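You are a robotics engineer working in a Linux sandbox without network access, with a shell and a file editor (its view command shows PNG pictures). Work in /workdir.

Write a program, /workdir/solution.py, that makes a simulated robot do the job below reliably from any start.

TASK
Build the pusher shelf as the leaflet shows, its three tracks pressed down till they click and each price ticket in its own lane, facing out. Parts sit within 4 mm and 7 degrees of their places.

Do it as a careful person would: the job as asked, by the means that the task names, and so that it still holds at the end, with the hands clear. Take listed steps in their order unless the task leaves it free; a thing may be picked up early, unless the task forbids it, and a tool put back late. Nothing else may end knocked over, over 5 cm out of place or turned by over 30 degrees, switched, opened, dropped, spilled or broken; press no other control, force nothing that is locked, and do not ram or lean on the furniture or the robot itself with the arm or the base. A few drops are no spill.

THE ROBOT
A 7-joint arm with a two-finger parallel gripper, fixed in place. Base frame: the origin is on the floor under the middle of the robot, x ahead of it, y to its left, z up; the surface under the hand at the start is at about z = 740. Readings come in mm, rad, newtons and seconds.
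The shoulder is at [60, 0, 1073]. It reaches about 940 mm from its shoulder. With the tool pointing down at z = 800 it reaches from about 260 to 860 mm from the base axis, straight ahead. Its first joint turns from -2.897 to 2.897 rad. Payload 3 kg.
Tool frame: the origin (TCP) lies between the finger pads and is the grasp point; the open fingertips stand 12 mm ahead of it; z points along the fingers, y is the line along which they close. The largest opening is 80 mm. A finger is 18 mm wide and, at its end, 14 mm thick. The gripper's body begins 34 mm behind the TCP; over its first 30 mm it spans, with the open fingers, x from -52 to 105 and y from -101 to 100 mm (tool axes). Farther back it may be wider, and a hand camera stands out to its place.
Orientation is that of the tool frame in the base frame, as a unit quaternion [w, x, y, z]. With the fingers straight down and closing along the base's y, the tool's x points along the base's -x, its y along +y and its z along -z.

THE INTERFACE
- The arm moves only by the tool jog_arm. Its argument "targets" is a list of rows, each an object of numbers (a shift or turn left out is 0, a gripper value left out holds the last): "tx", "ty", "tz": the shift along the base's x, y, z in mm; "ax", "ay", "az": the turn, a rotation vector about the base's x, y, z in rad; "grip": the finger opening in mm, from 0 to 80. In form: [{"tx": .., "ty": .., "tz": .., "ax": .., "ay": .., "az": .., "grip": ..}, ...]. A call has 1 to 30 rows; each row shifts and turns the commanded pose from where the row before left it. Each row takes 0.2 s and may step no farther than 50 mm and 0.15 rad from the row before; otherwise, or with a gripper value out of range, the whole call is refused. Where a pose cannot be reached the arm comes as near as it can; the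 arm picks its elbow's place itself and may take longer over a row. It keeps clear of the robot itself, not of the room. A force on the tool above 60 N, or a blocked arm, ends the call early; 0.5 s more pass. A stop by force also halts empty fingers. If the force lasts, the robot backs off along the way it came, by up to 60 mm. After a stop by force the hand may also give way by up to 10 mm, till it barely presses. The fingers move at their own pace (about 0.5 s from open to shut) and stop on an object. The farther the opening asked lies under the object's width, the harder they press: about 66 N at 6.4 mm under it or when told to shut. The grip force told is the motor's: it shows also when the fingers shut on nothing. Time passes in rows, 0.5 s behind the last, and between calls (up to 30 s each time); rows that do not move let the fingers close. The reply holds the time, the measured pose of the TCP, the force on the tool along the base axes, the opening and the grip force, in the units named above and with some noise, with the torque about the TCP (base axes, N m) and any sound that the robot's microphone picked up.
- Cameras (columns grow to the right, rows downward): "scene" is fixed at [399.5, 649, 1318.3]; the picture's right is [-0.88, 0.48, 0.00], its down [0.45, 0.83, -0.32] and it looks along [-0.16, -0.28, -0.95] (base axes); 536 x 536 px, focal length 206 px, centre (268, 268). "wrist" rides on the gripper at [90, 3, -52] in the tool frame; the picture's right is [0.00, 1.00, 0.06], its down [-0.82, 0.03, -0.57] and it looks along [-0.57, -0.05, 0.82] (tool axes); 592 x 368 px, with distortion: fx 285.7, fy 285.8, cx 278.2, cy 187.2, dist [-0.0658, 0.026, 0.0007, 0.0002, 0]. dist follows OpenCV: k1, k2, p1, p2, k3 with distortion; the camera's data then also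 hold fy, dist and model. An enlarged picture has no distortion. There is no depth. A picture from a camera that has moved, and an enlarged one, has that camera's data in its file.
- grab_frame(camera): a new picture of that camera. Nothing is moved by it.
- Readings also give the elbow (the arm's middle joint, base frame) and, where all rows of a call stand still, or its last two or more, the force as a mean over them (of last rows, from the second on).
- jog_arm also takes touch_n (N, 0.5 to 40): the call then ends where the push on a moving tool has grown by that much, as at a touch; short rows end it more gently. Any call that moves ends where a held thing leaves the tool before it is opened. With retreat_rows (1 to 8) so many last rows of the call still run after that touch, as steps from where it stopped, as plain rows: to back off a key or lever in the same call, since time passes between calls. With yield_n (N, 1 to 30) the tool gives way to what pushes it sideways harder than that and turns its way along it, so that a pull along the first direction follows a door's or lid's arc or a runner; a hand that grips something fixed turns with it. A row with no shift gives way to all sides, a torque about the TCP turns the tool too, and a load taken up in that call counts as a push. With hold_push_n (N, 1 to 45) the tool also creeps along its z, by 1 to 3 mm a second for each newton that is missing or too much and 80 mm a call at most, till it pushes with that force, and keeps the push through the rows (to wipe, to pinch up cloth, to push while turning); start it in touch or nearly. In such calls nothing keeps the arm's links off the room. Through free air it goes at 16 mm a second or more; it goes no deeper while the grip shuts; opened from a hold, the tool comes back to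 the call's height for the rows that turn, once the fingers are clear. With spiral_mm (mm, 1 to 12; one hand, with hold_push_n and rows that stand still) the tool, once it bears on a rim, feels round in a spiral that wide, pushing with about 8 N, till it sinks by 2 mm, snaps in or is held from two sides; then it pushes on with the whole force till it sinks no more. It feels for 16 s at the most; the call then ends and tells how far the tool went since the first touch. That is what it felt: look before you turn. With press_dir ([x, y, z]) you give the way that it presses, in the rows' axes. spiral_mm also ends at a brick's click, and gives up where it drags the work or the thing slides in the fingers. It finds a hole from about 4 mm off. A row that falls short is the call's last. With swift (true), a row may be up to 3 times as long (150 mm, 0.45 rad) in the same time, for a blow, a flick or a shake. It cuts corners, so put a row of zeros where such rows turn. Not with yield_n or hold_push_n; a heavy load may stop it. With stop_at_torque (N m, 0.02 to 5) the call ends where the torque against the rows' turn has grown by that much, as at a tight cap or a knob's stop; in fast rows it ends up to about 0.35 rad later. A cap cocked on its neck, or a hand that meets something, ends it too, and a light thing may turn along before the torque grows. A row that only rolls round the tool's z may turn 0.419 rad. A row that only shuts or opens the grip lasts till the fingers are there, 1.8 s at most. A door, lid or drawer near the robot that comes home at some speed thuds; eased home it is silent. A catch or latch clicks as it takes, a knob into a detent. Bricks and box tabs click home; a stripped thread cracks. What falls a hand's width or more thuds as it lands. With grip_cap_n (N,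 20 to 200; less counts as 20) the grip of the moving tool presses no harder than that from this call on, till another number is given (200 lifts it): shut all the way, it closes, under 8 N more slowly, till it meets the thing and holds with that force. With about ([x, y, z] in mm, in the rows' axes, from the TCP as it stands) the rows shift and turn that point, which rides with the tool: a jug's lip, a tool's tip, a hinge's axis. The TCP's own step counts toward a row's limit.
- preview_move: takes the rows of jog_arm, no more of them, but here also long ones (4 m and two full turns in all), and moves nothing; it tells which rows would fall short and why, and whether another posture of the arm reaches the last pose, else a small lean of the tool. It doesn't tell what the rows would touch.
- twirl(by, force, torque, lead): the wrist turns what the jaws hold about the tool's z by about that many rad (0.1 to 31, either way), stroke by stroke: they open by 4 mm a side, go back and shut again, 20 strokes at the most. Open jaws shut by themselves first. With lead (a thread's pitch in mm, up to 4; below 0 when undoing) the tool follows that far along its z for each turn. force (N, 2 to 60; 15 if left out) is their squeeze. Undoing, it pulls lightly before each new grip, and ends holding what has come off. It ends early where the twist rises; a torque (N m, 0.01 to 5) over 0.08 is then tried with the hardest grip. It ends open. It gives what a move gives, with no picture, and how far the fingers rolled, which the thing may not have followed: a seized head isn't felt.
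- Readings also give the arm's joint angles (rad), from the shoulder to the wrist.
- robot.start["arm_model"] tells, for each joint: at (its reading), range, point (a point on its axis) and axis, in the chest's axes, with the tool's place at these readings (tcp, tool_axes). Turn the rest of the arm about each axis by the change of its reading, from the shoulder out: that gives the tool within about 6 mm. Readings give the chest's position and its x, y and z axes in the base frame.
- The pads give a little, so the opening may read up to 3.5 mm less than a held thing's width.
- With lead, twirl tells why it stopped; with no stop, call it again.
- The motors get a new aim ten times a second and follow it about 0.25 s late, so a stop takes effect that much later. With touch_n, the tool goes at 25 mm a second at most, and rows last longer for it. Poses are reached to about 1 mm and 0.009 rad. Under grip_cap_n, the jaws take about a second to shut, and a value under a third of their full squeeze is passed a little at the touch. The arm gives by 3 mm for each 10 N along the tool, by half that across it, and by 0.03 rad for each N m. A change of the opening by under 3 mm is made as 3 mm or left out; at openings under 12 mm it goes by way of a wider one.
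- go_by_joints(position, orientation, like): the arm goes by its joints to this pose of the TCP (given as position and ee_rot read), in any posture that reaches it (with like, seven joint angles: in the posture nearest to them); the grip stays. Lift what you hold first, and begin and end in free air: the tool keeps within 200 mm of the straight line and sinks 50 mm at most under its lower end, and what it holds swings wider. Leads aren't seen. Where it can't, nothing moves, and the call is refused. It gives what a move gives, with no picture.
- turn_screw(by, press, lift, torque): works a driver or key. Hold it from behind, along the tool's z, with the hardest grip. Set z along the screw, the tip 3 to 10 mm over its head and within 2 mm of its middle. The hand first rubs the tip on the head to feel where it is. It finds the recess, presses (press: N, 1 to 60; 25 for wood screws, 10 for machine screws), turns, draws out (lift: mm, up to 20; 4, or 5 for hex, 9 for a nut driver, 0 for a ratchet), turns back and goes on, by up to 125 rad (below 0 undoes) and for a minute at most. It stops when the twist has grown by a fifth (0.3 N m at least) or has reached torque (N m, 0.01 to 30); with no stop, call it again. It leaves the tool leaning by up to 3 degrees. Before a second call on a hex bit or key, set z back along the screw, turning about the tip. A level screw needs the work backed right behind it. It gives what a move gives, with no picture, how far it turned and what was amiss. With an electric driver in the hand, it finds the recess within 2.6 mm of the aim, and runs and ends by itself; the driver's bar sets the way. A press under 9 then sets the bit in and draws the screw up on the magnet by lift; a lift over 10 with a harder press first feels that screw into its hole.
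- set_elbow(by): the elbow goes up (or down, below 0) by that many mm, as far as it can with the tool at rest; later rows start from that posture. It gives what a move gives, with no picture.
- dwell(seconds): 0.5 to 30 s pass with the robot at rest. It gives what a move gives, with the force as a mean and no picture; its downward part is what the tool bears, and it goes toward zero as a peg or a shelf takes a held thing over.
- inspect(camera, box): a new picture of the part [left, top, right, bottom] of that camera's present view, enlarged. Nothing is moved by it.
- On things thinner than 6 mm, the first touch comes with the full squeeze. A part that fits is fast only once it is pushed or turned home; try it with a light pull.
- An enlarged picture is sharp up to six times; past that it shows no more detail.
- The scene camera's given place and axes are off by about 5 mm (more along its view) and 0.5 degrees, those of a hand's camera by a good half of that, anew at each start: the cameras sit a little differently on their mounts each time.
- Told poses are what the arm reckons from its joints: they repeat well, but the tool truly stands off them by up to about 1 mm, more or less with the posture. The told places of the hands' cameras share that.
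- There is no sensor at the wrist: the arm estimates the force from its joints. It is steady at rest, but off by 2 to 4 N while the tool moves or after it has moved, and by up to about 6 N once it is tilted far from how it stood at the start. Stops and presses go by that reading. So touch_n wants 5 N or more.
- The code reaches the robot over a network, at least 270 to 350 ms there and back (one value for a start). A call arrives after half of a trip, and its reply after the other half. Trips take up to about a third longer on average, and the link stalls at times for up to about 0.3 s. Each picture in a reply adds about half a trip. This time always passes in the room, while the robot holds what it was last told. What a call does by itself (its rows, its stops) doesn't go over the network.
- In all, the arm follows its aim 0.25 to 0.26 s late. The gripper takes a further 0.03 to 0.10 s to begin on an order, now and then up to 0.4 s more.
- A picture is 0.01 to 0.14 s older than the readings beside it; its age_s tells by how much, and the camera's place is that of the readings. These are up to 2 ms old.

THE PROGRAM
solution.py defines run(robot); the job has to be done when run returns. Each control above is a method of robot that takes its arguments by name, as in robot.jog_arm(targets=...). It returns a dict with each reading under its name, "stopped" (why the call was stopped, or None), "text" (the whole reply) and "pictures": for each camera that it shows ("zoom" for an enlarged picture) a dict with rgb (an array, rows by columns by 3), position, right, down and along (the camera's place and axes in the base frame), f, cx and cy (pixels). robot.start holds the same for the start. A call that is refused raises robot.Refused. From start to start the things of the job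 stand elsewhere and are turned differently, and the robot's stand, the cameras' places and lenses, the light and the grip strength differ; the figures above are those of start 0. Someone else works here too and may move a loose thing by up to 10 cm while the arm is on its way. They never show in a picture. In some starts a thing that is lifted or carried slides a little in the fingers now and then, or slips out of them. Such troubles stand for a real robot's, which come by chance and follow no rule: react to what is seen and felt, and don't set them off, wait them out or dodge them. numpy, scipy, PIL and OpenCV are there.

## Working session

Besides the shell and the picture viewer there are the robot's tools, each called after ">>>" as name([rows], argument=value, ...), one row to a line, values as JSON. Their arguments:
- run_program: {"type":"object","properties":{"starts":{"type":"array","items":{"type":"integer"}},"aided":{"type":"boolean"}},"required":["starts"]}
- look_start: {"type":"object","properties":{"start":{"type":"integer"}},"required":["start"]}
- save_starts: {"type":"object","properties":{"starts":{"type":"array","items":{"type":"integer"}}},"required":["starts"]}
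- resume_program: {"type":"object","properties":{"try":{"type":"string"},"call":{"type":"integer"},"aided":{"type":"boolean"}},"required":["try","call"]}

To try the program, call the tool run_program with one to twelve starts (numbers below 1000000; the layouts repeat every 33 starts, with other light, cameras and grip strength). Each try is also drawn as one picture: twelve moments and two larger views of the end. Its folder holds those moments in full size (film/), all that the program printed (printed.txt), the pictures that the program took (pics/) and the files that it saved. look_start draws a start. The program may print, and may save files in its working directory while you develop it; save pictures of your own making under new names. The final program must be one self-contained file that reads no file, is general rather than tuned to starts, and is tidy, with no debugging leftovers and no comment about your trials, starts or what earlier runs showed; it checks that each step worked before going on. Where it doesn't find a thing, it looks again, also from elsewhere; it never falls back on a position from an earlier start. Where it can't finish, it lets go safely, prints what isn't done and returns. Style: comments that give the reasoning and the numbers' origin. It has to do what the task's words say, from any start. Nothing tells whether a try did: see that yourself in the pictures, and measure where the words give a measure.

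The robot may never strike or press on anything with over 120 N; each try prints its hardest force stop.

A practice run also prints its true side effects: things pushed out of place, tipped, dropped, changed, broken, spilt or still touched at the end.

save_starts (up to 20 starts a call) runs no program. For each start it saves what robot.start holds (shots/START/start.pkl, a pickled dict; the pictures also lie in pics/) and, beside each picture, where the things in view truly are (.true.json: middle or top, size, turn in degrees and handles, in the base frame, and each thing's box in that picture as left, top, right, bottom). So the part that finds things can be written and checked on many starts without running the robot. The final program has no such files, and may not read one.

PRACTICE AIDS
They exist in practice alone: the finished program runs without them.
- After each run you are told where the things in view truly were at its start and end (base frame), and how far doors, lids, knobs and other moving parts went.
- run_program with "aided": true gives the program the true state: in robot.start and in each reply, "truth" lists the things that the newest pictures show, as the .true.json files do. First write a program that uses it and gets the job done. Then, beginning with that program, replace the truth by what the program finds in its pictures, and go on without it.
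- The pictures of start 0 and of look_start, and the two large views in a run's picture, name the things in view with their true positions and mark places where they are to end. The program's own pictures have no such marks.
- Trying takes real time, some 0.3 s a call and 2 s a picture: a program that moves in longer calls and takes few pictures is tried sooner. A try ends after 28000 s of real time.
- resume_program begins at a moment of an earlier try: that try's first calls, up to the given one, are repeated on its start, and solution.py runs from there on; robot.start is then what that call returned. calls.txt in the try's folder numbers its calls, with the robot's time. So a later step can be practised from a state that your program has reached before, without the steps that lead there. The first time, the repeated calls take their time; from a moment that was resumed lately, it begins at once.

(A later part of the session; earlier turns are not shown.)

View /tmp/f16.png

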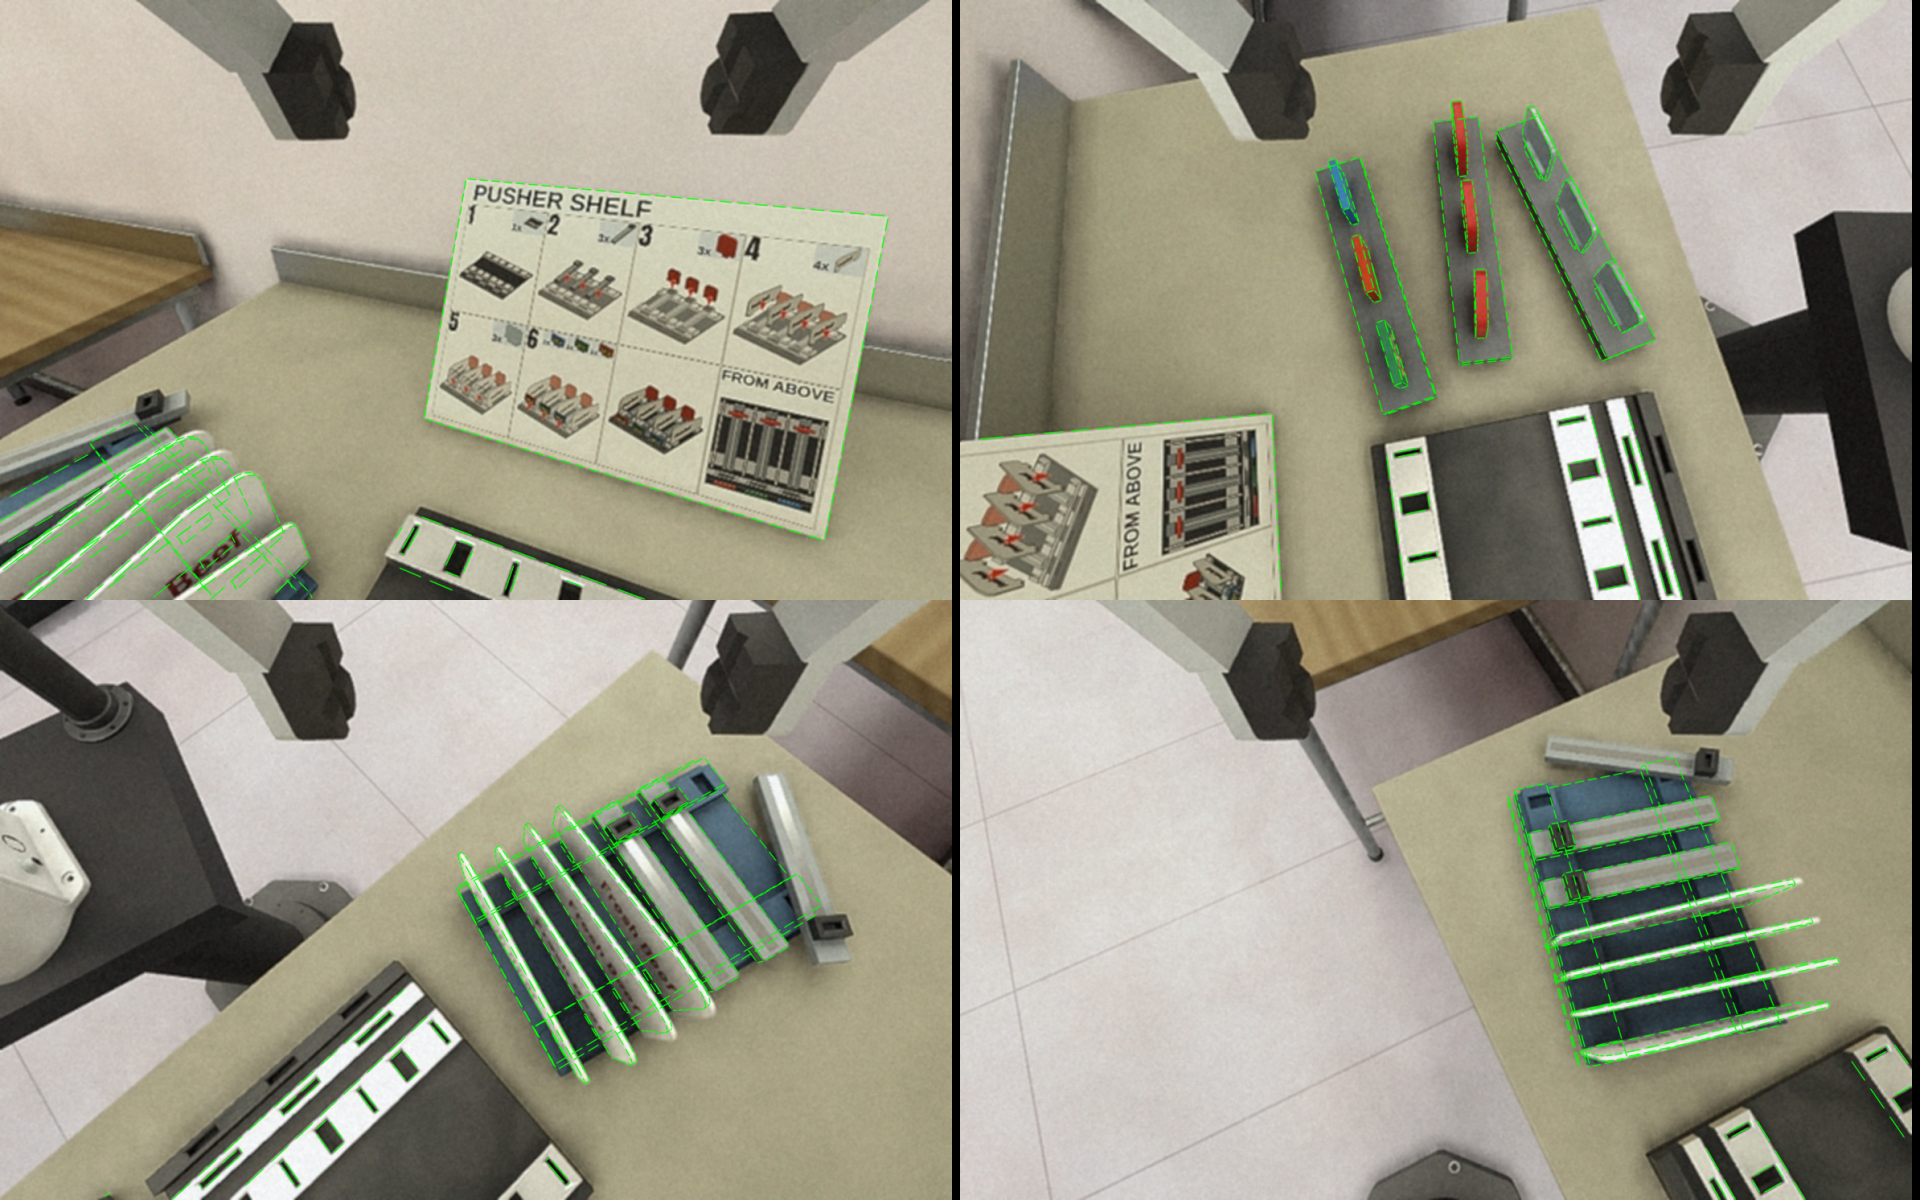

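```bash
cd /workdir && ls -la . src dev runs | head -120 && wc -l src/* && cat mk.sh && cat src/a_geom.py src/b_models.py
```

```text
.:
total 84
drwxr-xr-x  8 agent agent  4096 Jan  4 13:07 .
drwxr-xr-x 22 root  root   4096 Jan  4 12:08 ..
drwxr-xr-x  2 agent agent  4096 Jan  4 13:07 dev
-rw-r--r--  1 agent agent    47 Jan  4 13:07 mk.sh
drwxr-xr-x  2 agent agent  4096 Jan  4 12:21 pics
drwxr-xr-x 28 agent agent  4096 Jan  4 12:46 runs
drwxr-xr-x 42 agent agent  4096 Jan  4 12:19 shots
-rw-r--r--  1 agent agent 46443 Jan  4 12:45 solution.py
drwxr-xr-x  2 agent agent  4096 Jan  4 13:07 src
drwxr-xr-x  3 agent agent  4096 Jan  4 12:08 start0

dev:
total 1337024
drwxr-xr-x 2 agent agent      4096 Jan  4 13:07 .
drwxr-xr-x 8 agent agent      4096 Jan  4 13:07 ..
-rw-r--r-- 1 agent agent      1491 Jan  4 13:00 an1.py
-rw-r--r-- 1 agent agent      1578 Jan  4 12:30 collect.py
-rw-r--r-- 1 agent agent     54648 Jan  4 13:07 core.py
-rw-r--r-- 1 agent agent     27190 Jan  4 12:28 core0.py
-rw-r--r-- 1 agent agent 103629316 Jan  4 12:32 data12.pkl
-rw-r--r-- 1 agent agent  98314524 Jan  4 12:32 data15.pkl
-rw-r--r-- 1 agent agent  98314524 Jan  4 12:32 data16.pkl
-rw-r--r-- 1 agent agent 103629316 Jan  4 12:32 data2.pkl
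-rw-r--r-- 1 agent agent 103629316 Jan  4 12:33 data25.pkl
-rw-r--r-- 1 agent agent  98314524 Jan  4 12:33 data26.pkl
-rw-r--r-- 1 agent agent 103629316 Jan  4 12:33 data27.pkl
-rw-r--r-- 1 agent agent 103629316 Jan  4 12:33 data28.pkl
-rw-r--r-- 1 agent agent 103629316 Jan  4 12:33 data29.pkl
-rw-r--r-- 1 agent agent 103629316 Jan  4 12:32 data3.pkl
-rw-r--r-- 1 agent agent  98314524 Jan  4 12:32 data7.pkl
-rw-r--r-- 1 agent agent  98314524 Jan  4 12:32 data9.pkl
-rw-r--r-- 1 agent agent      2875 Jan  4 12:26 dims.py
-rw-r--r-- 1 agent agent      4232 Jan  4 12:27 dims2.py
-rw-r--r-- 1 agent agent      1728 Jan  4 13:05 dims3.py
-rw-r--r-- 1 agent agent      5492 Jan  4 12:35 exp1.py
-rw-r--r-- 1 agent agent      6345 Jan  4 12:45 exp2.py
-rw-r--r-- 1 agent agent       976 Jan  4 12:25 g.py
-rw-r--r-- 1 agent agent      2056 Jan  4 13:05 lg.py
-rw-r--r-- 1 agent agent      3210 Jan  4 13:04 lines.py
-rw-r--r-- 1 agent agent      1771 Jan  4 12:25 meas.py
-rw-r--r-- 1 agent agent       792 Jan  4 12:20 mont.py
-rw-r--r-- 1 agent agent       289 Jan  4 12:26 mounts0.pkl
-rw-r--r-- 1 agent agent      1333 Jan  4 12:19 ortho.py
-rw-r--r-- 1 agent agent      1135 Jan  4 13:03 prep.py
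-rw-r--r-- 1 agent agent  12930413 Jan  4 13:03 raw12.pkl
-rw-r--r-- 1 agent agent  12267450 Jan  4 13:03 raw15.pkl
-rw-r--r-- 1 agent agent  12267450 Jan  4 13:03 raw16.pkl
-rw-r--r-- 1 agent agent  12930413 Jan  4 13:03 raw2.pkl
-rw-r--r-- 1 agent agent  12930413 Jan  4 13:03 raw25.pkl
-rw-r--r-- 1 agent agent  12267450 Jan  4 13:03 raw26.pkl
-rw-r--r-- 1 agent agent  12930413 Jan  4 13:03 raw27.pkl
-rw-r--r-- 1 agent agent  12930413 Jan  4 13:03 raw28.pkl
-rw-r--r-- 1 agent agent  12930413 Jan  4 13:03 raw29.pkl
-rw-r--r-- 1 agent agent  12930413 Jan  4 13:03 raw3.pkl
-rw-r--r-- 1 agent agent  12267450 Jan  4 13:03 raw7.pkl
-rw-r--r-- 1 agent agent  12267450 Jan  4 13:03 raw9.pkl
-rw-r--r-- 1 agent agent       955 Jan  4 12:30 rec.py
-rw-r--r-- 1 agent agent       995 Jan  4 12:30 replay.py
-rw-r--r-- 1 agent agent       839 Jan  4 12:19 survey.py
-rw-r--r-- 1 agent agent      1234 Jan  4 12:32 t_cal.py
-rw-r--r-- 1 agent agent      1794 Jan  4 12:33 t_cal2.py
-rw-r--r-- 1 agent agent      3460 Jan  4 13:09 t_find.py
-rw-r--r-- 1 agent agent       684 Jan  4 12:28 t_pan.py
-rw-r--r-- 1 agent agent       746 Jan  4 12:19 truths.py
-rw-r--r-- 1 agent agent      1537 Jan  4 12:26 viz.py
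-rw-r--r-- 1 agent agent      2458 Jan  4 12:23 xlib.py

runs:
total 112
drwxr-xr-x 28 agent agent 4096 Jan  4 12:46 .
drwxr-xr-x  8 agent agent 4096 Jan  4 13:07 ..
drwxr-xr-x  3 agent agent 4096 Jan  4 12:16 002_start1
drwxr-xr-x  4 agent agent 4096 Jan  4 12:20 004_start0
drwxr-xr-x  4 agent agent 4096 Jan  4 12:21 005_start0
drwxr-xr-x  4 agent agent 4096 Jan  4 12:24 006_start0
drwxr-xr-x  4 agent agent 4096 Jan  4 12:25 007_start1
drwxr-xr-x  4 agent agent 4096 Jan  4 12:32 008_start12
drwxr-xr-x  4 agent agent 4096 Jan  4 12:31 008_start15
drwxr-xr-x  4 agent agent 4096 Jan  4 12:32 008_start16
drwxr-xr-x  4 agent agent 4096 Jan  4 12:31 008_start2
drwxr-xr-x  4 agent agent 4096 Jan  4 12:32 008_start25
drwxr-xr-x  4 agent agent 4096 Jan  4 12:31 008_start26
drwxr-xr-x  4 agent agent 4096 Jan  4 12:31 008_start27
drwxr-xr-x  4 agent agent 4096 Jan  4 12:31 008_start28
drwxr-xr-x  4 agent agent 4096 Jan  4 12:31 008_start29
drwxr-xr-x  4 agent agent 4096 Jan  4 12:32 008_start3
drwxr-xr-x  4 agent agent 4096 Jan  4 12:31 008_start7
drwxr-xr-x  4 agent agent 4096 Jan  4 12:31 008_start9
drwxr-xr-x  4 agent agent 4096 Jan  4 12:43 009_start1
drwxr-xr-x  4 agent agent 4096 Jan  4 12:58 010_start0
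drwxr-xr-x  4 agent agent 4096 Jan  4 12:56 010_start12
drwxr-xr-x  4 agent agent 4096 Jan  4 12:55 010_start16
drwxr-xr-x  4 agent agent 4096 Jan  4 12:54 010_start2
drwxr-xr-x  4 agent agent 4096 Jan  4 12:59 010_start26
drwxr-xr-x  4 agent agent 4096 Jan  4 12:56 010_start3
drwxr-xr-x  4 agent agent 4096 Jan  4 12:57 010_start7
drwxr-xr-x  4 agent agent 4096 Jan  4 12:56 010_start9

src:
total 72
drwxr-xr-x 2 agent agent  4096 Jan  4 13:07 .
drwxr-xr-x 8 agent agent  4096 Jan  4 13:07 ..
-rw-r--r-- 1 agent agent  6528 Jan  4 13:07 a_geom.py
-rw-r--r-- 1 agent agent  4688 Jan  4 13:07 b_models.py
-rw-r--r-- 1 agent agent 12113 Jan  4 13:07 c_fit.py
-rw-r--r-- 1 agent agent  3254 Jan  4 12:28 d1_pan.py
-rw-r--r-- 1 agent agent 11682 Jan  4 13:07 d2_search.py
-rw-r--r-- 1 agent agent  7151 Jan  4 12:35 e_arm.py
-rw-r--r-- 1 agent agent  9232 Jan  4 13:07 f_plan.py
  181 src/a_geom.py
   82 src/b_models.py
  234 src/c_fit.py
   59 src/d1_pan.py
  202 src/d2_search.py
  148 src/e_arm.py
  180 src/f_plan.py
 1086 total
cd /workdir; cat src/[a-z]*_*.py > dev/core.py
import functools
import itertools

import cv2
import numpy as np
from scipy.ndimage import maximum_filter1d
from scipy.optimize import least_squares
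from scipy.spatial import ConvexHull
from scipy.spatial.transform import Rotation

# ----------------------------------------------------------------------------
# Poses: 4 x 4 matrices, lengths in mm. Angles are in degrees, except in
# rotation vectors and joint readings.
# ----------------------------------------------------------------------------

X, Y, Z = np.eye(3)


def pose(position=(0, 0, 0), axes=None):
    T = np.eye(4)
    T[:3, 3] = position
    if axes is not None:
        T[:3, :3] = axes
    return T


def shift(x=0.0, y=0.0, z=0.0):
    return pose((x, y, z))


def turn(axis, degrees, about=(0, 0, 0)):
    R = Rotation.from_rotvec(unit(axis) * np.radians(degrees)).as_matrix()
    return pose(about - R @ about, R)


def from_twist(twist):
    return pose(twist[:3], Rotation.from_rotvec(twist[3:]).as_matrix())


def nudged(T, twist):
    """T shifted and turned about its own origin, along the outer frame's axes."""
    return pose(T[:3, 3] + twist[:3], Rotation.from_rotvec(twist[3:]).as_matrix() @ T[:3, :3])


def twist_between(A, B):
    """The twist for which nudged(A, twist) is B."""
    return np.r_[B[:3, 3] - A[:3, 3], Rotation.from_matrix(B[:3, :3] @ A[:3, :3].T).as_rotvec()]


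def apart(A, B):
    """Distance and angle between two poses."""
    twist = twist_between(A, B)
    return norm(twist[:3]), np.degrees(norm(twist[3:]))


def inv(T):
    return pose(-T[:3, :3].T @ T[:3, 3], T[:3, :3].T)


def carry(T, points):
    return np.asarray(points, float) @ T[:3, :3].T + T[:3, 3]


def norm(v):
    return np.linalg.norm(v, axis=-1)


def unit(v):
    v = np.asarray(v, float)
    return v / np.maximum(norm(v), 1e-9)[..., None]


def heading(v):
    return np.degrees(np.arctan2(v[1], v[0]))


def angle(a, b):
    return np.degrees(np.arccos(np.clip(unit(a) @ unit(b), -1, 1)))


# ----------------------------------------------------------------------------
# Shapes
# ----------------------------------------------------------------------------

def box(xs, ys, zs):
    """Corners of a box; a single number stands for plus and minus that much."""
    spans = [(-s, s) if np.isscalar(s) else s for s in (xs, ys, zs)]
    return np.array(list(itertools.product(*spans)), float)


def plate(outline, half):
    """Corners of a plate with an (x, z) outline and a thickness along y."""
    return np.array([(x, y, z) for x, z in outline for y in (-half, half)], float)


def arc(x, z, radius, start, end):
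    a = np.radians(np.linspace(start, end, 4))
    return list(zip(x + radius * np.cos(a), z + radius * np.sin(a)))


def rounded_plate(half_width, foot, top, radius, half):
    x, z = half_width - radius, top - radius
    corners = arc(x, z, radius, 0, 90) + arc(-x, z, radius, 90, 180)
    return plate(corners + [(-half_width, foot), (half_width, foot)], half)


def hull_edges(corners):
    """Rows of (one end, other end, normals of the two faces that meet there)."""
    hull = ConvexHull(corners)
    normals = hull.equations[:, :3]
    for i, neighbours in enumerate(hull.neighbors):
        for k, j in enumerate(neighbours):
            if i < j and normals[i] @ normals[j] < 0.9999:
                a, b = corners[np.delete(hull.simplices[i], k)]
                yield a, b, normals[i], normals[j]


class Shape:
    """A union of convex solids, with the edges that a camera can see of it.

    Edges are cut into short pieces, so that a piece may be hidden by itself.
    Where `marks` are given they replace the solids' edges: they are borders of
    white against black, as (end, end, the way they face, the way to the black).
    """

    def __init__(self, solids, scale=1.0, marks=None, piece=16.0):
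        self.scale = scale
        self.solids = [scale * s for s in solids]
        self.corners = np.vstack(self.solids)
        self.centre = (self.corners.min(0) + self.corners.max(0)) / 2
        self.radius = norm(self.corners - self.centre).max()
        self.planes = [np.unique(ConvexHull(s).equations.round(6), axis=0) for s in self.solids]
        self.marked = marks is not None
        pieces = []
        for a, b, n1, n2 in marks or [e for s in solids for e in hull_edges(s)]:
            cuts = scale * np.linspace(a, b, int(np.ceil(norm(np.subtract(b, a)) / piece)) + 1)
            pieces += [(p, q, n1, n2) for p, q in zip(cuts, cuts[1:])]
        self.edges = np.array(pieces, float)

    def bare(self):
        """Without marks, and without the tabs under z = 0: no shape has the slots that they go into."""
        return Shape([s for s in self.solids if self.marked or s[:, 2].max() > 0])

    def skeleton(self):
        """Points along all edges, closer together than the thinnest part is thick."""
        return np.vstack([np.linspace(a, b, int(norm(b - a) / 3.5) + 2)
                          for solid in self.solids for a, b, _, _ in hull_edges(solid)])

    def distance(self, points):
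        """Distance of points from the shape: below 0 inside, too short off a corner."""
        return np.min([(points @ p[:, :3].T + p[:, 3]).max(-1) for p in self.planes], axis=0)

    def hides(self, points, eye, margin):
        """Which lines of sight from the points to the eye cross the shape, grown by margin."""
        hidden = np.zeros(len(points), bool)
        for planes in self.planes:
            here = points @ planes[:, :3].T + planes[:, 3] - margin
            there = planes[:, :3] @ eye + planes[:, 3] - margin
            with np.errstate(divide="ignore", invalid="ignore"):
                crossing = here / (here - there)
            enter = np.where(here > 0, np.where(there > 0, 2, crossing), 0).max(1)
            leave = np.where((here <= 0) & (there > 0), crossing, 1).min(1)
            hidden |= enter < leave
        return hidden


def gap(one, other, enough=30.0):
    """The room between two (shape, pose) pairs, up to `enough`; below 0 where they overlap."""
    for (a, A), (b, B) in ((one, other), (other, one)):
        T = inv(B) @ A
        if norm(carry(T, a.centre) - b.centre) > a.radius + b.radius + max(enough, 0):
            break
        points = carry(T, a.skeleton)
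        near = np.all(abs(points - b.centre) < np.ptp(b.corners, axis=0) / 2 + max(enough, 0), axis=1)
        if near.any():
            enough = min(enough, b.distance(points[near]).min())
    return enough


# ----------------------------------------------------------------------------
# The kit, measured by triangulation in enlarged pictures. Its parts share one
# scale, which differs by some percent from kit to kit and is read off the pan.
# Each part's frame lies as the pan's does once the part is in place: x to the
# right, y to the rear, z up from the shoulder on which it sits.
# ----------------------------------------------------------------------------

LANES = (-84.0, 0.0, 84.0)
DIVIDER_LINES = (-126.0, -42.0, 42.0, 126.0)
FRONT_RAIL, REAR_RAIL, STOP_RAIL, TICKET_RAIL = -54.0, 96.0, -97.0, -125.0
RAIL_HALF_WIDTHS = {FRONT_RAIL: 18.1, REAR_RAIL: 18.1, STOP_RAIL: 8.3, TICKET_RAIL: 8.0}
PAN_HALF_WIDTH, PAN_HEIGHT, RAIL_HEIGHT = 136.7, 24.4, 11.3
SEAT = 20.4             # of a part's shoulder over the table, in the rack or in a holder
CHAMFER = 2.0           # of every slot: the aim has to be better than this
TAB = 11.5              # how far a tab or peg goes into its slot
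SOCKET_Y, BAR_TOP, SOCKET_TOP = 70.0, 12.0, 24.0
SHEET = shift(z=2) @ turn(X, 60)    # the leaflet's face, from the middle of its lower edge

SOLIDS = {
    "track": [box(14, 100, (0, BAR_TOP)), box(14, (60.4, 79.6), (BAR_TOP, SOCKET_TOP)),
              box(7, (63, 87), (-TAB, 0)), box(7, (-87, -63), (-TAB, 0))],
    "paddle": [rounded_plate(26, 0, 60, 11, 5), box(9, 2.5, (-TAB, 0))],
    "divider": [carry(turn(Z, -90), plate(arc(90, 65, 15, 0, 90) + [(59.5, 80)] + arc(-98, 39.1, 7, 102, 180)
                                          + [(-105, 0), (105, 0)], 2)),
                box(2, (63, 87), (-TAB, 0)), box(2, (-87, -63), (-TAB, 0))],
    "stop": [rounded_plate(30, 0, 50, 7.5, 2.5), box(20, 2.5, (-TAB, 0))],
    "ticket": [box(29, 4, (0, 34)), box(15, 2.5, (-TAB, 0))],
    # These stand on the table, at z = 0. The rack has its first slot at x = 0.
    "rack": [box((-14, 283), 99.5, (0, 8.5)), box((-14, 283), (57, 93), (8.5, SEAT)), box((-14, 283), (-93, -57), (8.5, SEAT))],
    "holder": [box(135.5, 25.5, (0, 16.5))],
    "leaflet": [carry(SHEET, box(210, (0, 300), (-2, 0)))],
}
# Where the parts sit in the rack and in the holders, as they come.
SLOTS = {"divider": ("rack", (0, 35, 70, 105)), "track": ("rack", (155, 210, 265)),
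         **dict.fromkeys(("paddle", "stop", "ticket"), ("holder", (-88.2, 0, 88.2)))}

# Points of each thing, and the colours that may show there.
BLACK, PALE, RED, GREEN, BLUE, YELLOW = 1, 2, 4, 8, 16, 32
TICKET_COLOURS = {"red": RED, "green": GREEN, "blue": BLUE}
PAINTS = {
    "track": [(box(6, (-85, 40), (5, 7)), PALE), (box(8, (66, 74), (20, 22)), BLACK)],
    "paddle": [(box(19, 1, (8, 52)), RED)],
    "divider": [(box(0, 85, (8, 35)), PALE)],
    "stop": [(box(22, 1, (8, 42)), PALE | BLUE)],
    "ticket": [(box(25, 1, (5, 31)), RED | GREEN | BLUE | YELLOW)],
    "rack": [(box((130, 240), 75, (19, 20)), BLUE)],
    "holder": [(box(44, 20, (15, 16)), PALE | BLACK)],
    "leaflet": [(carry(SHEET, box(205, (20, 290), 0)), PALE)],
}

# Where the leaflet has each kind of part on the pan, in the order of its steps.
MIDWAY = (FRONT_RAIL + REAR_RAIL) / 2
PLACES = {
    "track": [(x, MIDWAY, 0) for x in LANES],
    "paddle": [(x, MIDWAY + SOCKET_Y, SOCKET_TOP) for x in LANES],
    "divider": [(x, MIDWAY, 0) for x in DIVIDER_LINES],
    "stop": [(x, STOP_RAIL, 0) for x in LANES],
    "ticket": [(x, TICKET_RAIL, 0) for x in LANES],
}


def pan_shape(scale):
    """The pan, with the borders of its white rails and black slots as its edges."""
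    slots = [(x, y, 7.2, 12.3) for x in LANES for y in (FRONT_RAIL, REAR_RAIL)]
    slots += [(x, y, 2.1, 12.3) for x in DIVIDER_LINES for y in (FRONT_RAIL, REAR_RAIL)]
    slots += [(x, STOP_RAIL, 20.2, 2.7) for x in LANES]
    marks = []
    for x, y, half_x, half_y in slots:
        for out, side in ((half_x * X, half_y * Y), (half_y * Y, half_x * X)):
            for way in (out, -out):
                middle = way + (x, y, -CHAMFER)
                marks.append((middle - side, middle + side, unit(Z - 1.2 * unit(way)), -unit(way)))
    for y, way in itertools.product((FRONT_RAIL, REAR_RAIL, STOP_RAIL), (-1, 1)):
        side, end = y + way * RAIL_HALF_WIDTHS[y], way * PAN_HALF_WIDTH
        marks += [((-130, side, 0), (130, side, 0), -way * Y, way * Y),
                  ((-130, side, -RAIL_HEIGHT), (130, side, -RAIL_HEIGHT), unit(way * Y - 0.35 * Z), way * Y),
                  ((end, y - 7, 0), (end, y + 7, 0), -way * X, way * X)]
    solids = [box(PAN_HALF_WIDTH, 133, (-PAN_HEIGHT, -RAIL_HEIGHT))]
    solids += [box(PAN_HALF_WIDTH, (y - half, y + half), (-RAIL_HEIGHT, 0)) for y, half in RAIL_HALF_WIDTHS.items()]
    return Shape(solids, scale, marks, piece=26)
```

```bash
cd /workdir && cat src/c_fit.py src/d1_pan.py
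```

```text
# ----------------------------------------------------------------------------
# Pictures, and fitting a shape's edges to them
# ----------------------------------------------------------------------------

DIRECTIONS = 12     # of edges in a picture, over half a turn


class View:
    """A picture without distortion, and the camera that took it.

    `mounts` maps each camera to the correction of its told pose. It is shared by
    all views, so that a calibration also improves the pictures taken before it.
    `screens` are the (shape, pose) pairs of the robot that were in the way.
    """

    def __init__(self, picture, camera, mounts, screens=()):
        self.rgb = np.asarray(picture["rgb"], np.float32)
        # On a log scale an edge counts the same in light and in shade; the 25
        # grey levels keep the grain of black things from counting as edges.
        self.log = np.log(cv2.GaussianBlur(self.rgb, (0, 0), 0.6) + 25)
        self.f = picture["f"]
        self.centre = np.array([picture["cx"], picture["cy"]]) - 0.5
        self.size = np.array(self.rgb.shape[1::-1])
        axes = np.column_stack([picture["right"], picture["down"], picture["along"]])
        self.told = pose(picture["position"], Rotation.from_matrix(axes).as_matrix())
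        self.camera, self.mounts, self.screens = camera, mounts, list(screens)

    @property
    def pose(self):
        return self.told @ self.mounts[self.camera]

    @property
    def eye(self):
        return self.pose[:3, 3]

    def project(self, points):
        local = carry(inv(self.pose), points)
        pixels = self.centre + self.f * local[..., :2] / np.maximum(local[..., 2:], 1.0)
        return np.where(local[..., 2:] > 1.0, pixels, -1e4)

    def inside(self, pixels, border=2):
        return np.all((pixels >= border) & (pixels <= self.size - 1 - border), axis=-1)

    def sees(self, points, others=()):
        """Which points lie in the picture with nothing known in front of them."""
        seen = self.inside(self.project(points))
        eye = self.eye
        rays = unit(points - eye)
        for shape, T in [*self.screens, *others]:
            near = seen & (norm(np.cross(rays, carry(T, shape.centre) - eye)) < shape.radius + 2)
            if near.any():
                back = inv(T)
                seen[near] = ~shape.hides(carry(back, points[near]), carry(back, eye), 0.6)
        return seen

    def rays(self, pixels):
        """Directions through the pixels, one mm deep."""
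        return np.concatenate([(pixels - self.centre) / self.f, np.ones_like(pixels[..., :1])], -1) @ self.pose[:3, :3].T

    def colours(self):
        """Each pixel's colour. The ratios lie midway between the kit's paints and its greys."""
        smooth = cv2.GaussianBlur(self.rgb, (0, 0), 0.8) + 8
        r, g, b = smooth.transpose(2, 0, 1)
        tests = [(r > 1.5 * g) & (r > 1.35 * b), (g > 1.3 * r) & (g > 1.12 * b), (b > 1.25 * r) & (b > 0.9 * g),
                 np.minimum(r, g) > 1.6 * b, smooth.max(2) < 92]
        return np.select(tests, [RED, GREEN, BLUE, YELLOW, BLACK], PALE).astype(np.uint8)

    def colours_at(self, points, others=()):
        """The colours at those of the points that can be seen."""
        columns, rows = np.rint(self.project(points[self.sees(points, others)])).astype(int).T
        return self.colours[rows, columns]

    def edge_maps(self):
        """For each direction, how clearly (0 to 1) an edge runs that way through each pixel."""
        gx, gy = (cv2.Sobel(self.log, cv2.CV_32F, *order, scale=0.25) for order in ((1, 0), (0, 1)))
        xx, yy, xy = (cv2.GaussianBlur((a * b).mean(2), (0, 0), 0.7) for a, b in ((gx, gx), (gy, gy), (gx, gy)))
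        power = np.hypot(xx - yy, 2 * xy)
        # A third of any picture is blank, and shows how grainy the camera is.
        strength = power / (power + max(0.015 ** 2, 8 * np.percentile(power, 30)))
        doubled = np.arctan2(-2 * xy, yy - xx)
        return np.array([strength * np.maximum(np.cos(doubled - 2 * np.pi * k / DIRECTIONS), 0) ** 4
                         for k in range(DIRECTIONS)], np.float32)

    def segments(self):
        """The ends of the straight edges in the picture, in brightness and in hue."""
        detector = cv2.createLineSegmentDetector(cv2.LSD_REFINE_STD, 1.0, 0.6, 0.9)
        layers = self.log.mean(2) - 3.2, self.log[..., 0] - self.log[..., 2] + 1.2
        found = [detector.detect(np.clip(105 * layer, 0, 255).astype(np.uint8))[0] for layer in layers]
        ends = np.vstack([np.zeros((0, 2, 2))] + [f.reshape(-1, 2, 2) for f in found if f is not None])
        return ends[norm(ends[:, 1] - ends[:, 0]) > 11]


def direction_of(step):
    """The number of the edge map that belongs to a step in the picture."""
    return np.rint(np.arctan2(step[..., 1], step[..., 0]) * (DIRECTIONS / np.pi)).astype(np.int32) % DIRECTIONS


def sample(image, pixels):
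    """The image at any array of (column, row) places."""
    flat = pixels.reshape(-1, 2).astype(np.float32)
    # OpenCV takes maps of under 32768 rows and columns only.
    grid = np.pad(flat, ((0, 1024 - len(flat) % 1024), (0, 0))).reshape(-1, 1024, 2)
    values = cv2.remap(image, grid, None, cv2.INTER_LINEAR, borderMode=cv2.BORDER_REPLICATE)
    return values.reshape(-1, *image.shape[2:])[:len(flat)].reshape(pixels.shape[:-1] + image.shape[2:])


def visible_edges(shape, T, eye):
    """The edge pieces that show from the eye (base frame), and how much each counts."""
    a, b, n1, n2 = shape.edges.transpose(1, 0, 2)
    eye = carry(inv(T), eye)
    sight = unit(eye - (a + b) / 2)
    face1, face2 = np.sum(sight * n1, 1), np.sum(sight * n2, 1)
    if shape.marked:
        weight = 1.0 * (face1 > 0.03)
    else:
        # An outline nearly always shows, a sharp crease mostly, a blunt one hardly.
        crease = (face1 > 0) & (face2 > 0) & (np.sum(n1 * n2, 1) < 0.5)
        weight = 1.0 * ((face1 > 0) != (face2 > 0)) + 0.5 * crease
        for share in (0.2, 0.8):
            weight[shape.hides(a + share * (b - a), eye, -0.15)] = 0
    edges = shape.edges[weight > 0] @ T[:3, :3].T
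    edges[:, :2] += T[:3, 3]
    return edges, weight[weight > 0]


class EdgeScan:
    """For each visible edge piece of a shape, the picture's edges that run beside it.

    middle: the piece's middle; across: the direction across it in the picture;
    gain: pixels that it moves that way for each mm along the base's axes;
    offsets, strengths: where the strongest edges lie (pixels), and how clear (0 to 1).
    """
    KEPT = 6

    def __init__(self, shape, T, view, reach, others=()):
        edges, weight = visible_edges(shape, T, view.eye)
        a, b = edges[:, 0], edges[:, 1]
        length = norm(view.project(b) - view.project(a))
        keep = (length > 2) & view.sees(0.85 * a + 0.15 * b, others) & view.sees(0.15 * a + 0.85 * b, others)
        edges, a, b = edges[keep], a[keep], b[keep]
        self.view = view
        self.weight = weight[keep] * np.minimum(length[keep] / 8, 1) * np.minimum(norm(b - a) / 8, 1)
        self.middle = (a + b) / 2
        self.pixel = view.project(self.middle)
        along = view.project(b) - view.project(a)
        self.across = unit(along) @ [[0, 1], [-1, 0]]
        moves = view.project(self.middle[:, None] + 0.1 * np.eye(3)) - self.pixel[:, None]
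        self.gain = 10 * np.sum(moves * self.across[:, None], 2)
        self.offsets = self.strengths = np.zeros((0, self.KEPT))
        if len(edges):
            to_black = np.sign(np.sum(self.gain * edges[:, 3], 1)) if shape.marked else None
            self._scan(along, min(int(reach * np.median(norm(self.gain))) + 5, 70), to_black)

    def _scan(self, along, half, to_black):
        steps = np.arange(-half, half + 0.1, 0.5)
        places = (self.pixel[:, None, None] + steps[:, None, None] * self.across[:, None, None]
                  + np.linspace(-0.38, 0.38, 7)[:, None] * along[:, None, None])
        # The mean along the piece takes out grain, and edges that only cross it.
        profile = sample(self.view.log, places).mean(2)
        slope = profile[:, 2:] - profile[:, :-2]
        if to_black is None:
            slope, faint = norm(slope) / np.sqrt(3), 0.015
        else:
            slope, faint = np.maximum(-slope.mean(2) * to_black[:, None], 0), 0.08
        before, here, after = slope[:, :-2], slope[:, 1:-1], slope[:, 2:]
        # Sharpening leaves weak echoes within three pixels of a strong edge.
        peak = (here > before) & (here >= after) & (here > 0.3 * maximum_filter1d(here, 13, axis=1))
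        strength = np.where(peak, here ** 2 / (here ** 2 + faint ** 2), 0)
        offset = steps[2:-2] + 0.25 * np.clip((after - before) / np.maximum(2 * here - before - after, 1e-6), -1, 1)
        best = np.argsort(-strength, axis=1)[:, :self.KEPT]
        self.offsets = np.take_along_axis(offset, best, 1)
        self.strengths = np.take_along_axis(strength, best, 1)


def match_edges(moved, offsets, strengths, tolerance):
    """For pieces moved by so many pixels: the best edge's offset, and how well it agrees."""
    agreement = strengths / (1 + ((offsets - moved[..., None]) / tolerance[:, None]) ** 2) ** 2
    best = agreement.argmax(-1)
    return offsets[np.arange(len(offsets)), best], agreement.max(-1)


class Fit:
    """A pose, the share of its visible edges that the pictures bear out, and their amount."""

    def __init__(self, T, quality=0.0, amount=0.0):
        self.pose, self.quality, self.amount = T, quality, amount


def fit(shape, guess, views, spread, others=(), frame=None):
    """The pose near the guess at which the shape's edges lie on the pictures' edges.

    spread: how far off the guess may be, as (mm, mm, mm, deg, deg, deg) along and
    about the axes of `frame` (by default the base's axes at the shape's centre).
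    Parallel edges make many local optima, so the first round starts from a cloud
    of poses; two more rounds polish its winner.
    """
    if frame is None:
        frame = pose(carry(guess, shape.centre))
    spread = np.r_[spread[:3], np.radians(spread[3:])]
    lever = shape.radius + norm(carry(guess, shape.centre) - frame[:3, 3])
    cloud = np.random.default_rng(0).normal(0, 0.7, (500, 6))
    cloud[0] = 0
    state, result = np.zeros(6), Fit(guess)
    for reach, starts in ((1.5 * (spread[:3].max() + lever * spread[3:].max()), cloud), (1, cloud[:1]), (0, cloud[:1])):
        scans = [EdgeScan(shape, result.pose, view, reach, others) for view in views]
        middle, gain, weight, offsets, strengths = (
            np.concatenate([getattr(s, name) for s in scans]).astype(np.float32)
            for name in ("middle", "gain", "weight", "offsets", "strengths"))
        if weight.sum() < 2:
            return Fit(guess)
        gain = gain @ frame[:3, :3]
        slope = (np.c_[gain, np.cross(carry(inv(frame), middle), gain)] * spread).astype(np.float32)
        # Edges are good to about a pixel, shapes and camera poses to half a mm.
        fine = np.hypot(1.3, 0.8 * norm(gain)).astype(np.float32)
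        steps = starts.astype(np.float32)
        rough = np.hypot(fine, 0.5 * norm(slope)) if len(steps) > 1 else 1.5 * fine
        scores = match_edges(steps @ slope.T, offsets, strengths, rough)[1] @ weight
        steps = steps[np.argsort(-scores)[:40]]
        for tolerance in np.geomspace(rough, fine, 6):
            aims, agreement = match_edges(steps @ slope.T, offsets, strengths, tolerance)
            trust = 3 * weight * agreement / tolerance ** 2
            normal = (slope.T * trust[:, None]) @ slope + np.eye(6)
            steps = np.linalg.solve(normal, ((trust * aims) @ slope - state)[..., None])[..., 0]
        scores = match_edges(steps @ slope.T, offsets, strengths, fine)[1] @ weight
        best = np.argmax(scores - 0.5 * norm(state + steps) ** 2)
        state = state + steps[best]
        result = Fit(frame @ from_twist(state * spread) @ inv(frame) @ guess,
                     scores[best] / weight.sum(), weight.sum())
    return result


def guess_pan(view, height):
    """Where the pan's pattern of white rails on black best matches a picture: (pose, scale)."""
    step = 4.0
    patterns = {}
    for scale in (0.92, 0.97, 1.02, 1.08):
        x, y = np.meshgrid(*[np.arange(-31, 32) * step / scale] * 2)
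        white = np.any([abs(y - rail) < RAIL_HALF_WIDTHS[rail] for rail in (FRONT_RAIL, REAR_RAIL, STOP_RAIL)], 0)
        slots = np.any([(abs(x - lane) < 7) & (abs(y - rail) < 12) for lane in LANES for rail in (FRONT_RAIL, REAR_RAIL)], 0)
        patterns[scale] = cv2.GaussianBlur((white & ~slots).astype(np.float32), (0, 0), 0.8)
    x, y = np.meshgrid(*[np.arange(-1000, 1001, step)] * 2)
    grid = np.dstack([x, y, np.full_like(x, height)])
    grey = view.rgb.mean(2)
    # A little grain, so that a blank patch cannot correlate by chance.
    grain = np.random.default_rng(0).normal(0, 12, x.shape).astype(np.float32)
    found = []
    for yaw in range(0, 360, 5):
        pixels = view.project(carry(turn(Z, yaw), grid))
        flat = np.where(view.inside(pixels), sample(grey, pixels), 128) + grain
        for scale, pattern in patterns.items():
            _, score, _, (column, row) = cv2.minMaxLoc(cv2.matchTemplate(flat, pattern, cv2.TM_CCOEFF_NORMED))
            found.append((score, turn(Z, yaw) @ pose(grid[row + 31, column + 31]), scale))
    return max(found, key=lambda f: f[0])


def calibrate(views, pan, scale, mounts):
    """Solve the pan's pose and scale together with how both cameras really sit.

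    The hand has turned and tilted between the views, so an error of the camera's
    mount shows as a pan that seems to move. Each view is first fitted by itself
    to pair the edges, then all pairs are adjusted at once.
    """
    def unpack(x):
        mounts["wrist"], mounts["scene"] = from_twist(x[5:11]), from_twist(x[11:17])
        return pose(x[:3]) @ turn(Z, x[3]), x[4]

    def misfits(x):
        T, size = unpack(x)
        # The arm's own error, a few tenths of a mm, is free to differ from view to view.
        slack = x[17:].reshape(-1, 3)
        edges = [trust * np.sum((view.project(carry(T, size * points) + loose) - pixels) * across, 1)
                 for (view, points, pixels, across, trust), loose in zip(pairs, slack)]
        return np.concatenate([*edges, x[5:17] / mount_error, slack.ravel() / 0.25])

    mount_error = np.repeat([2.5, 0.004, 5.0, 0.008], 3)    # as the robot's data sheet gives it
    x = np.r_[pan[:3, 3], heading(pan[:, 0]), scale, np.zeros(12 + 3 * len(views))]
    for spread in ((7, 7, 12, 0.4, 0.4, 1.5), (3, 3, 3, 0.2, 0.2, 0.5)):
        pan, scale = unpack(x)
        shape, pairs = pan_shape(scale), []
        for view in views:
            seen = fit(shape, pan, [view], spread)
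            scan = EdgeScan(shape, seen.pose, view, 0)
            still = np.zeros(len(scan.middle))
            offsets, agreement = match_edges(still, scan.offsets, scan.strengths, still + 2)
            pairs.append((view, carry(inv(seen.pose), scan.middle) / scale, scan.pixel + offsets[:, None] * scan.across,
                          scan.across, 2 * np.sqrt(agreement * scan.weight) * (seen.quality > 0.55)))
        x = least_squares(misfits, x, x_scale="jac", max_nfev=12).x
    return unpack(x)
```

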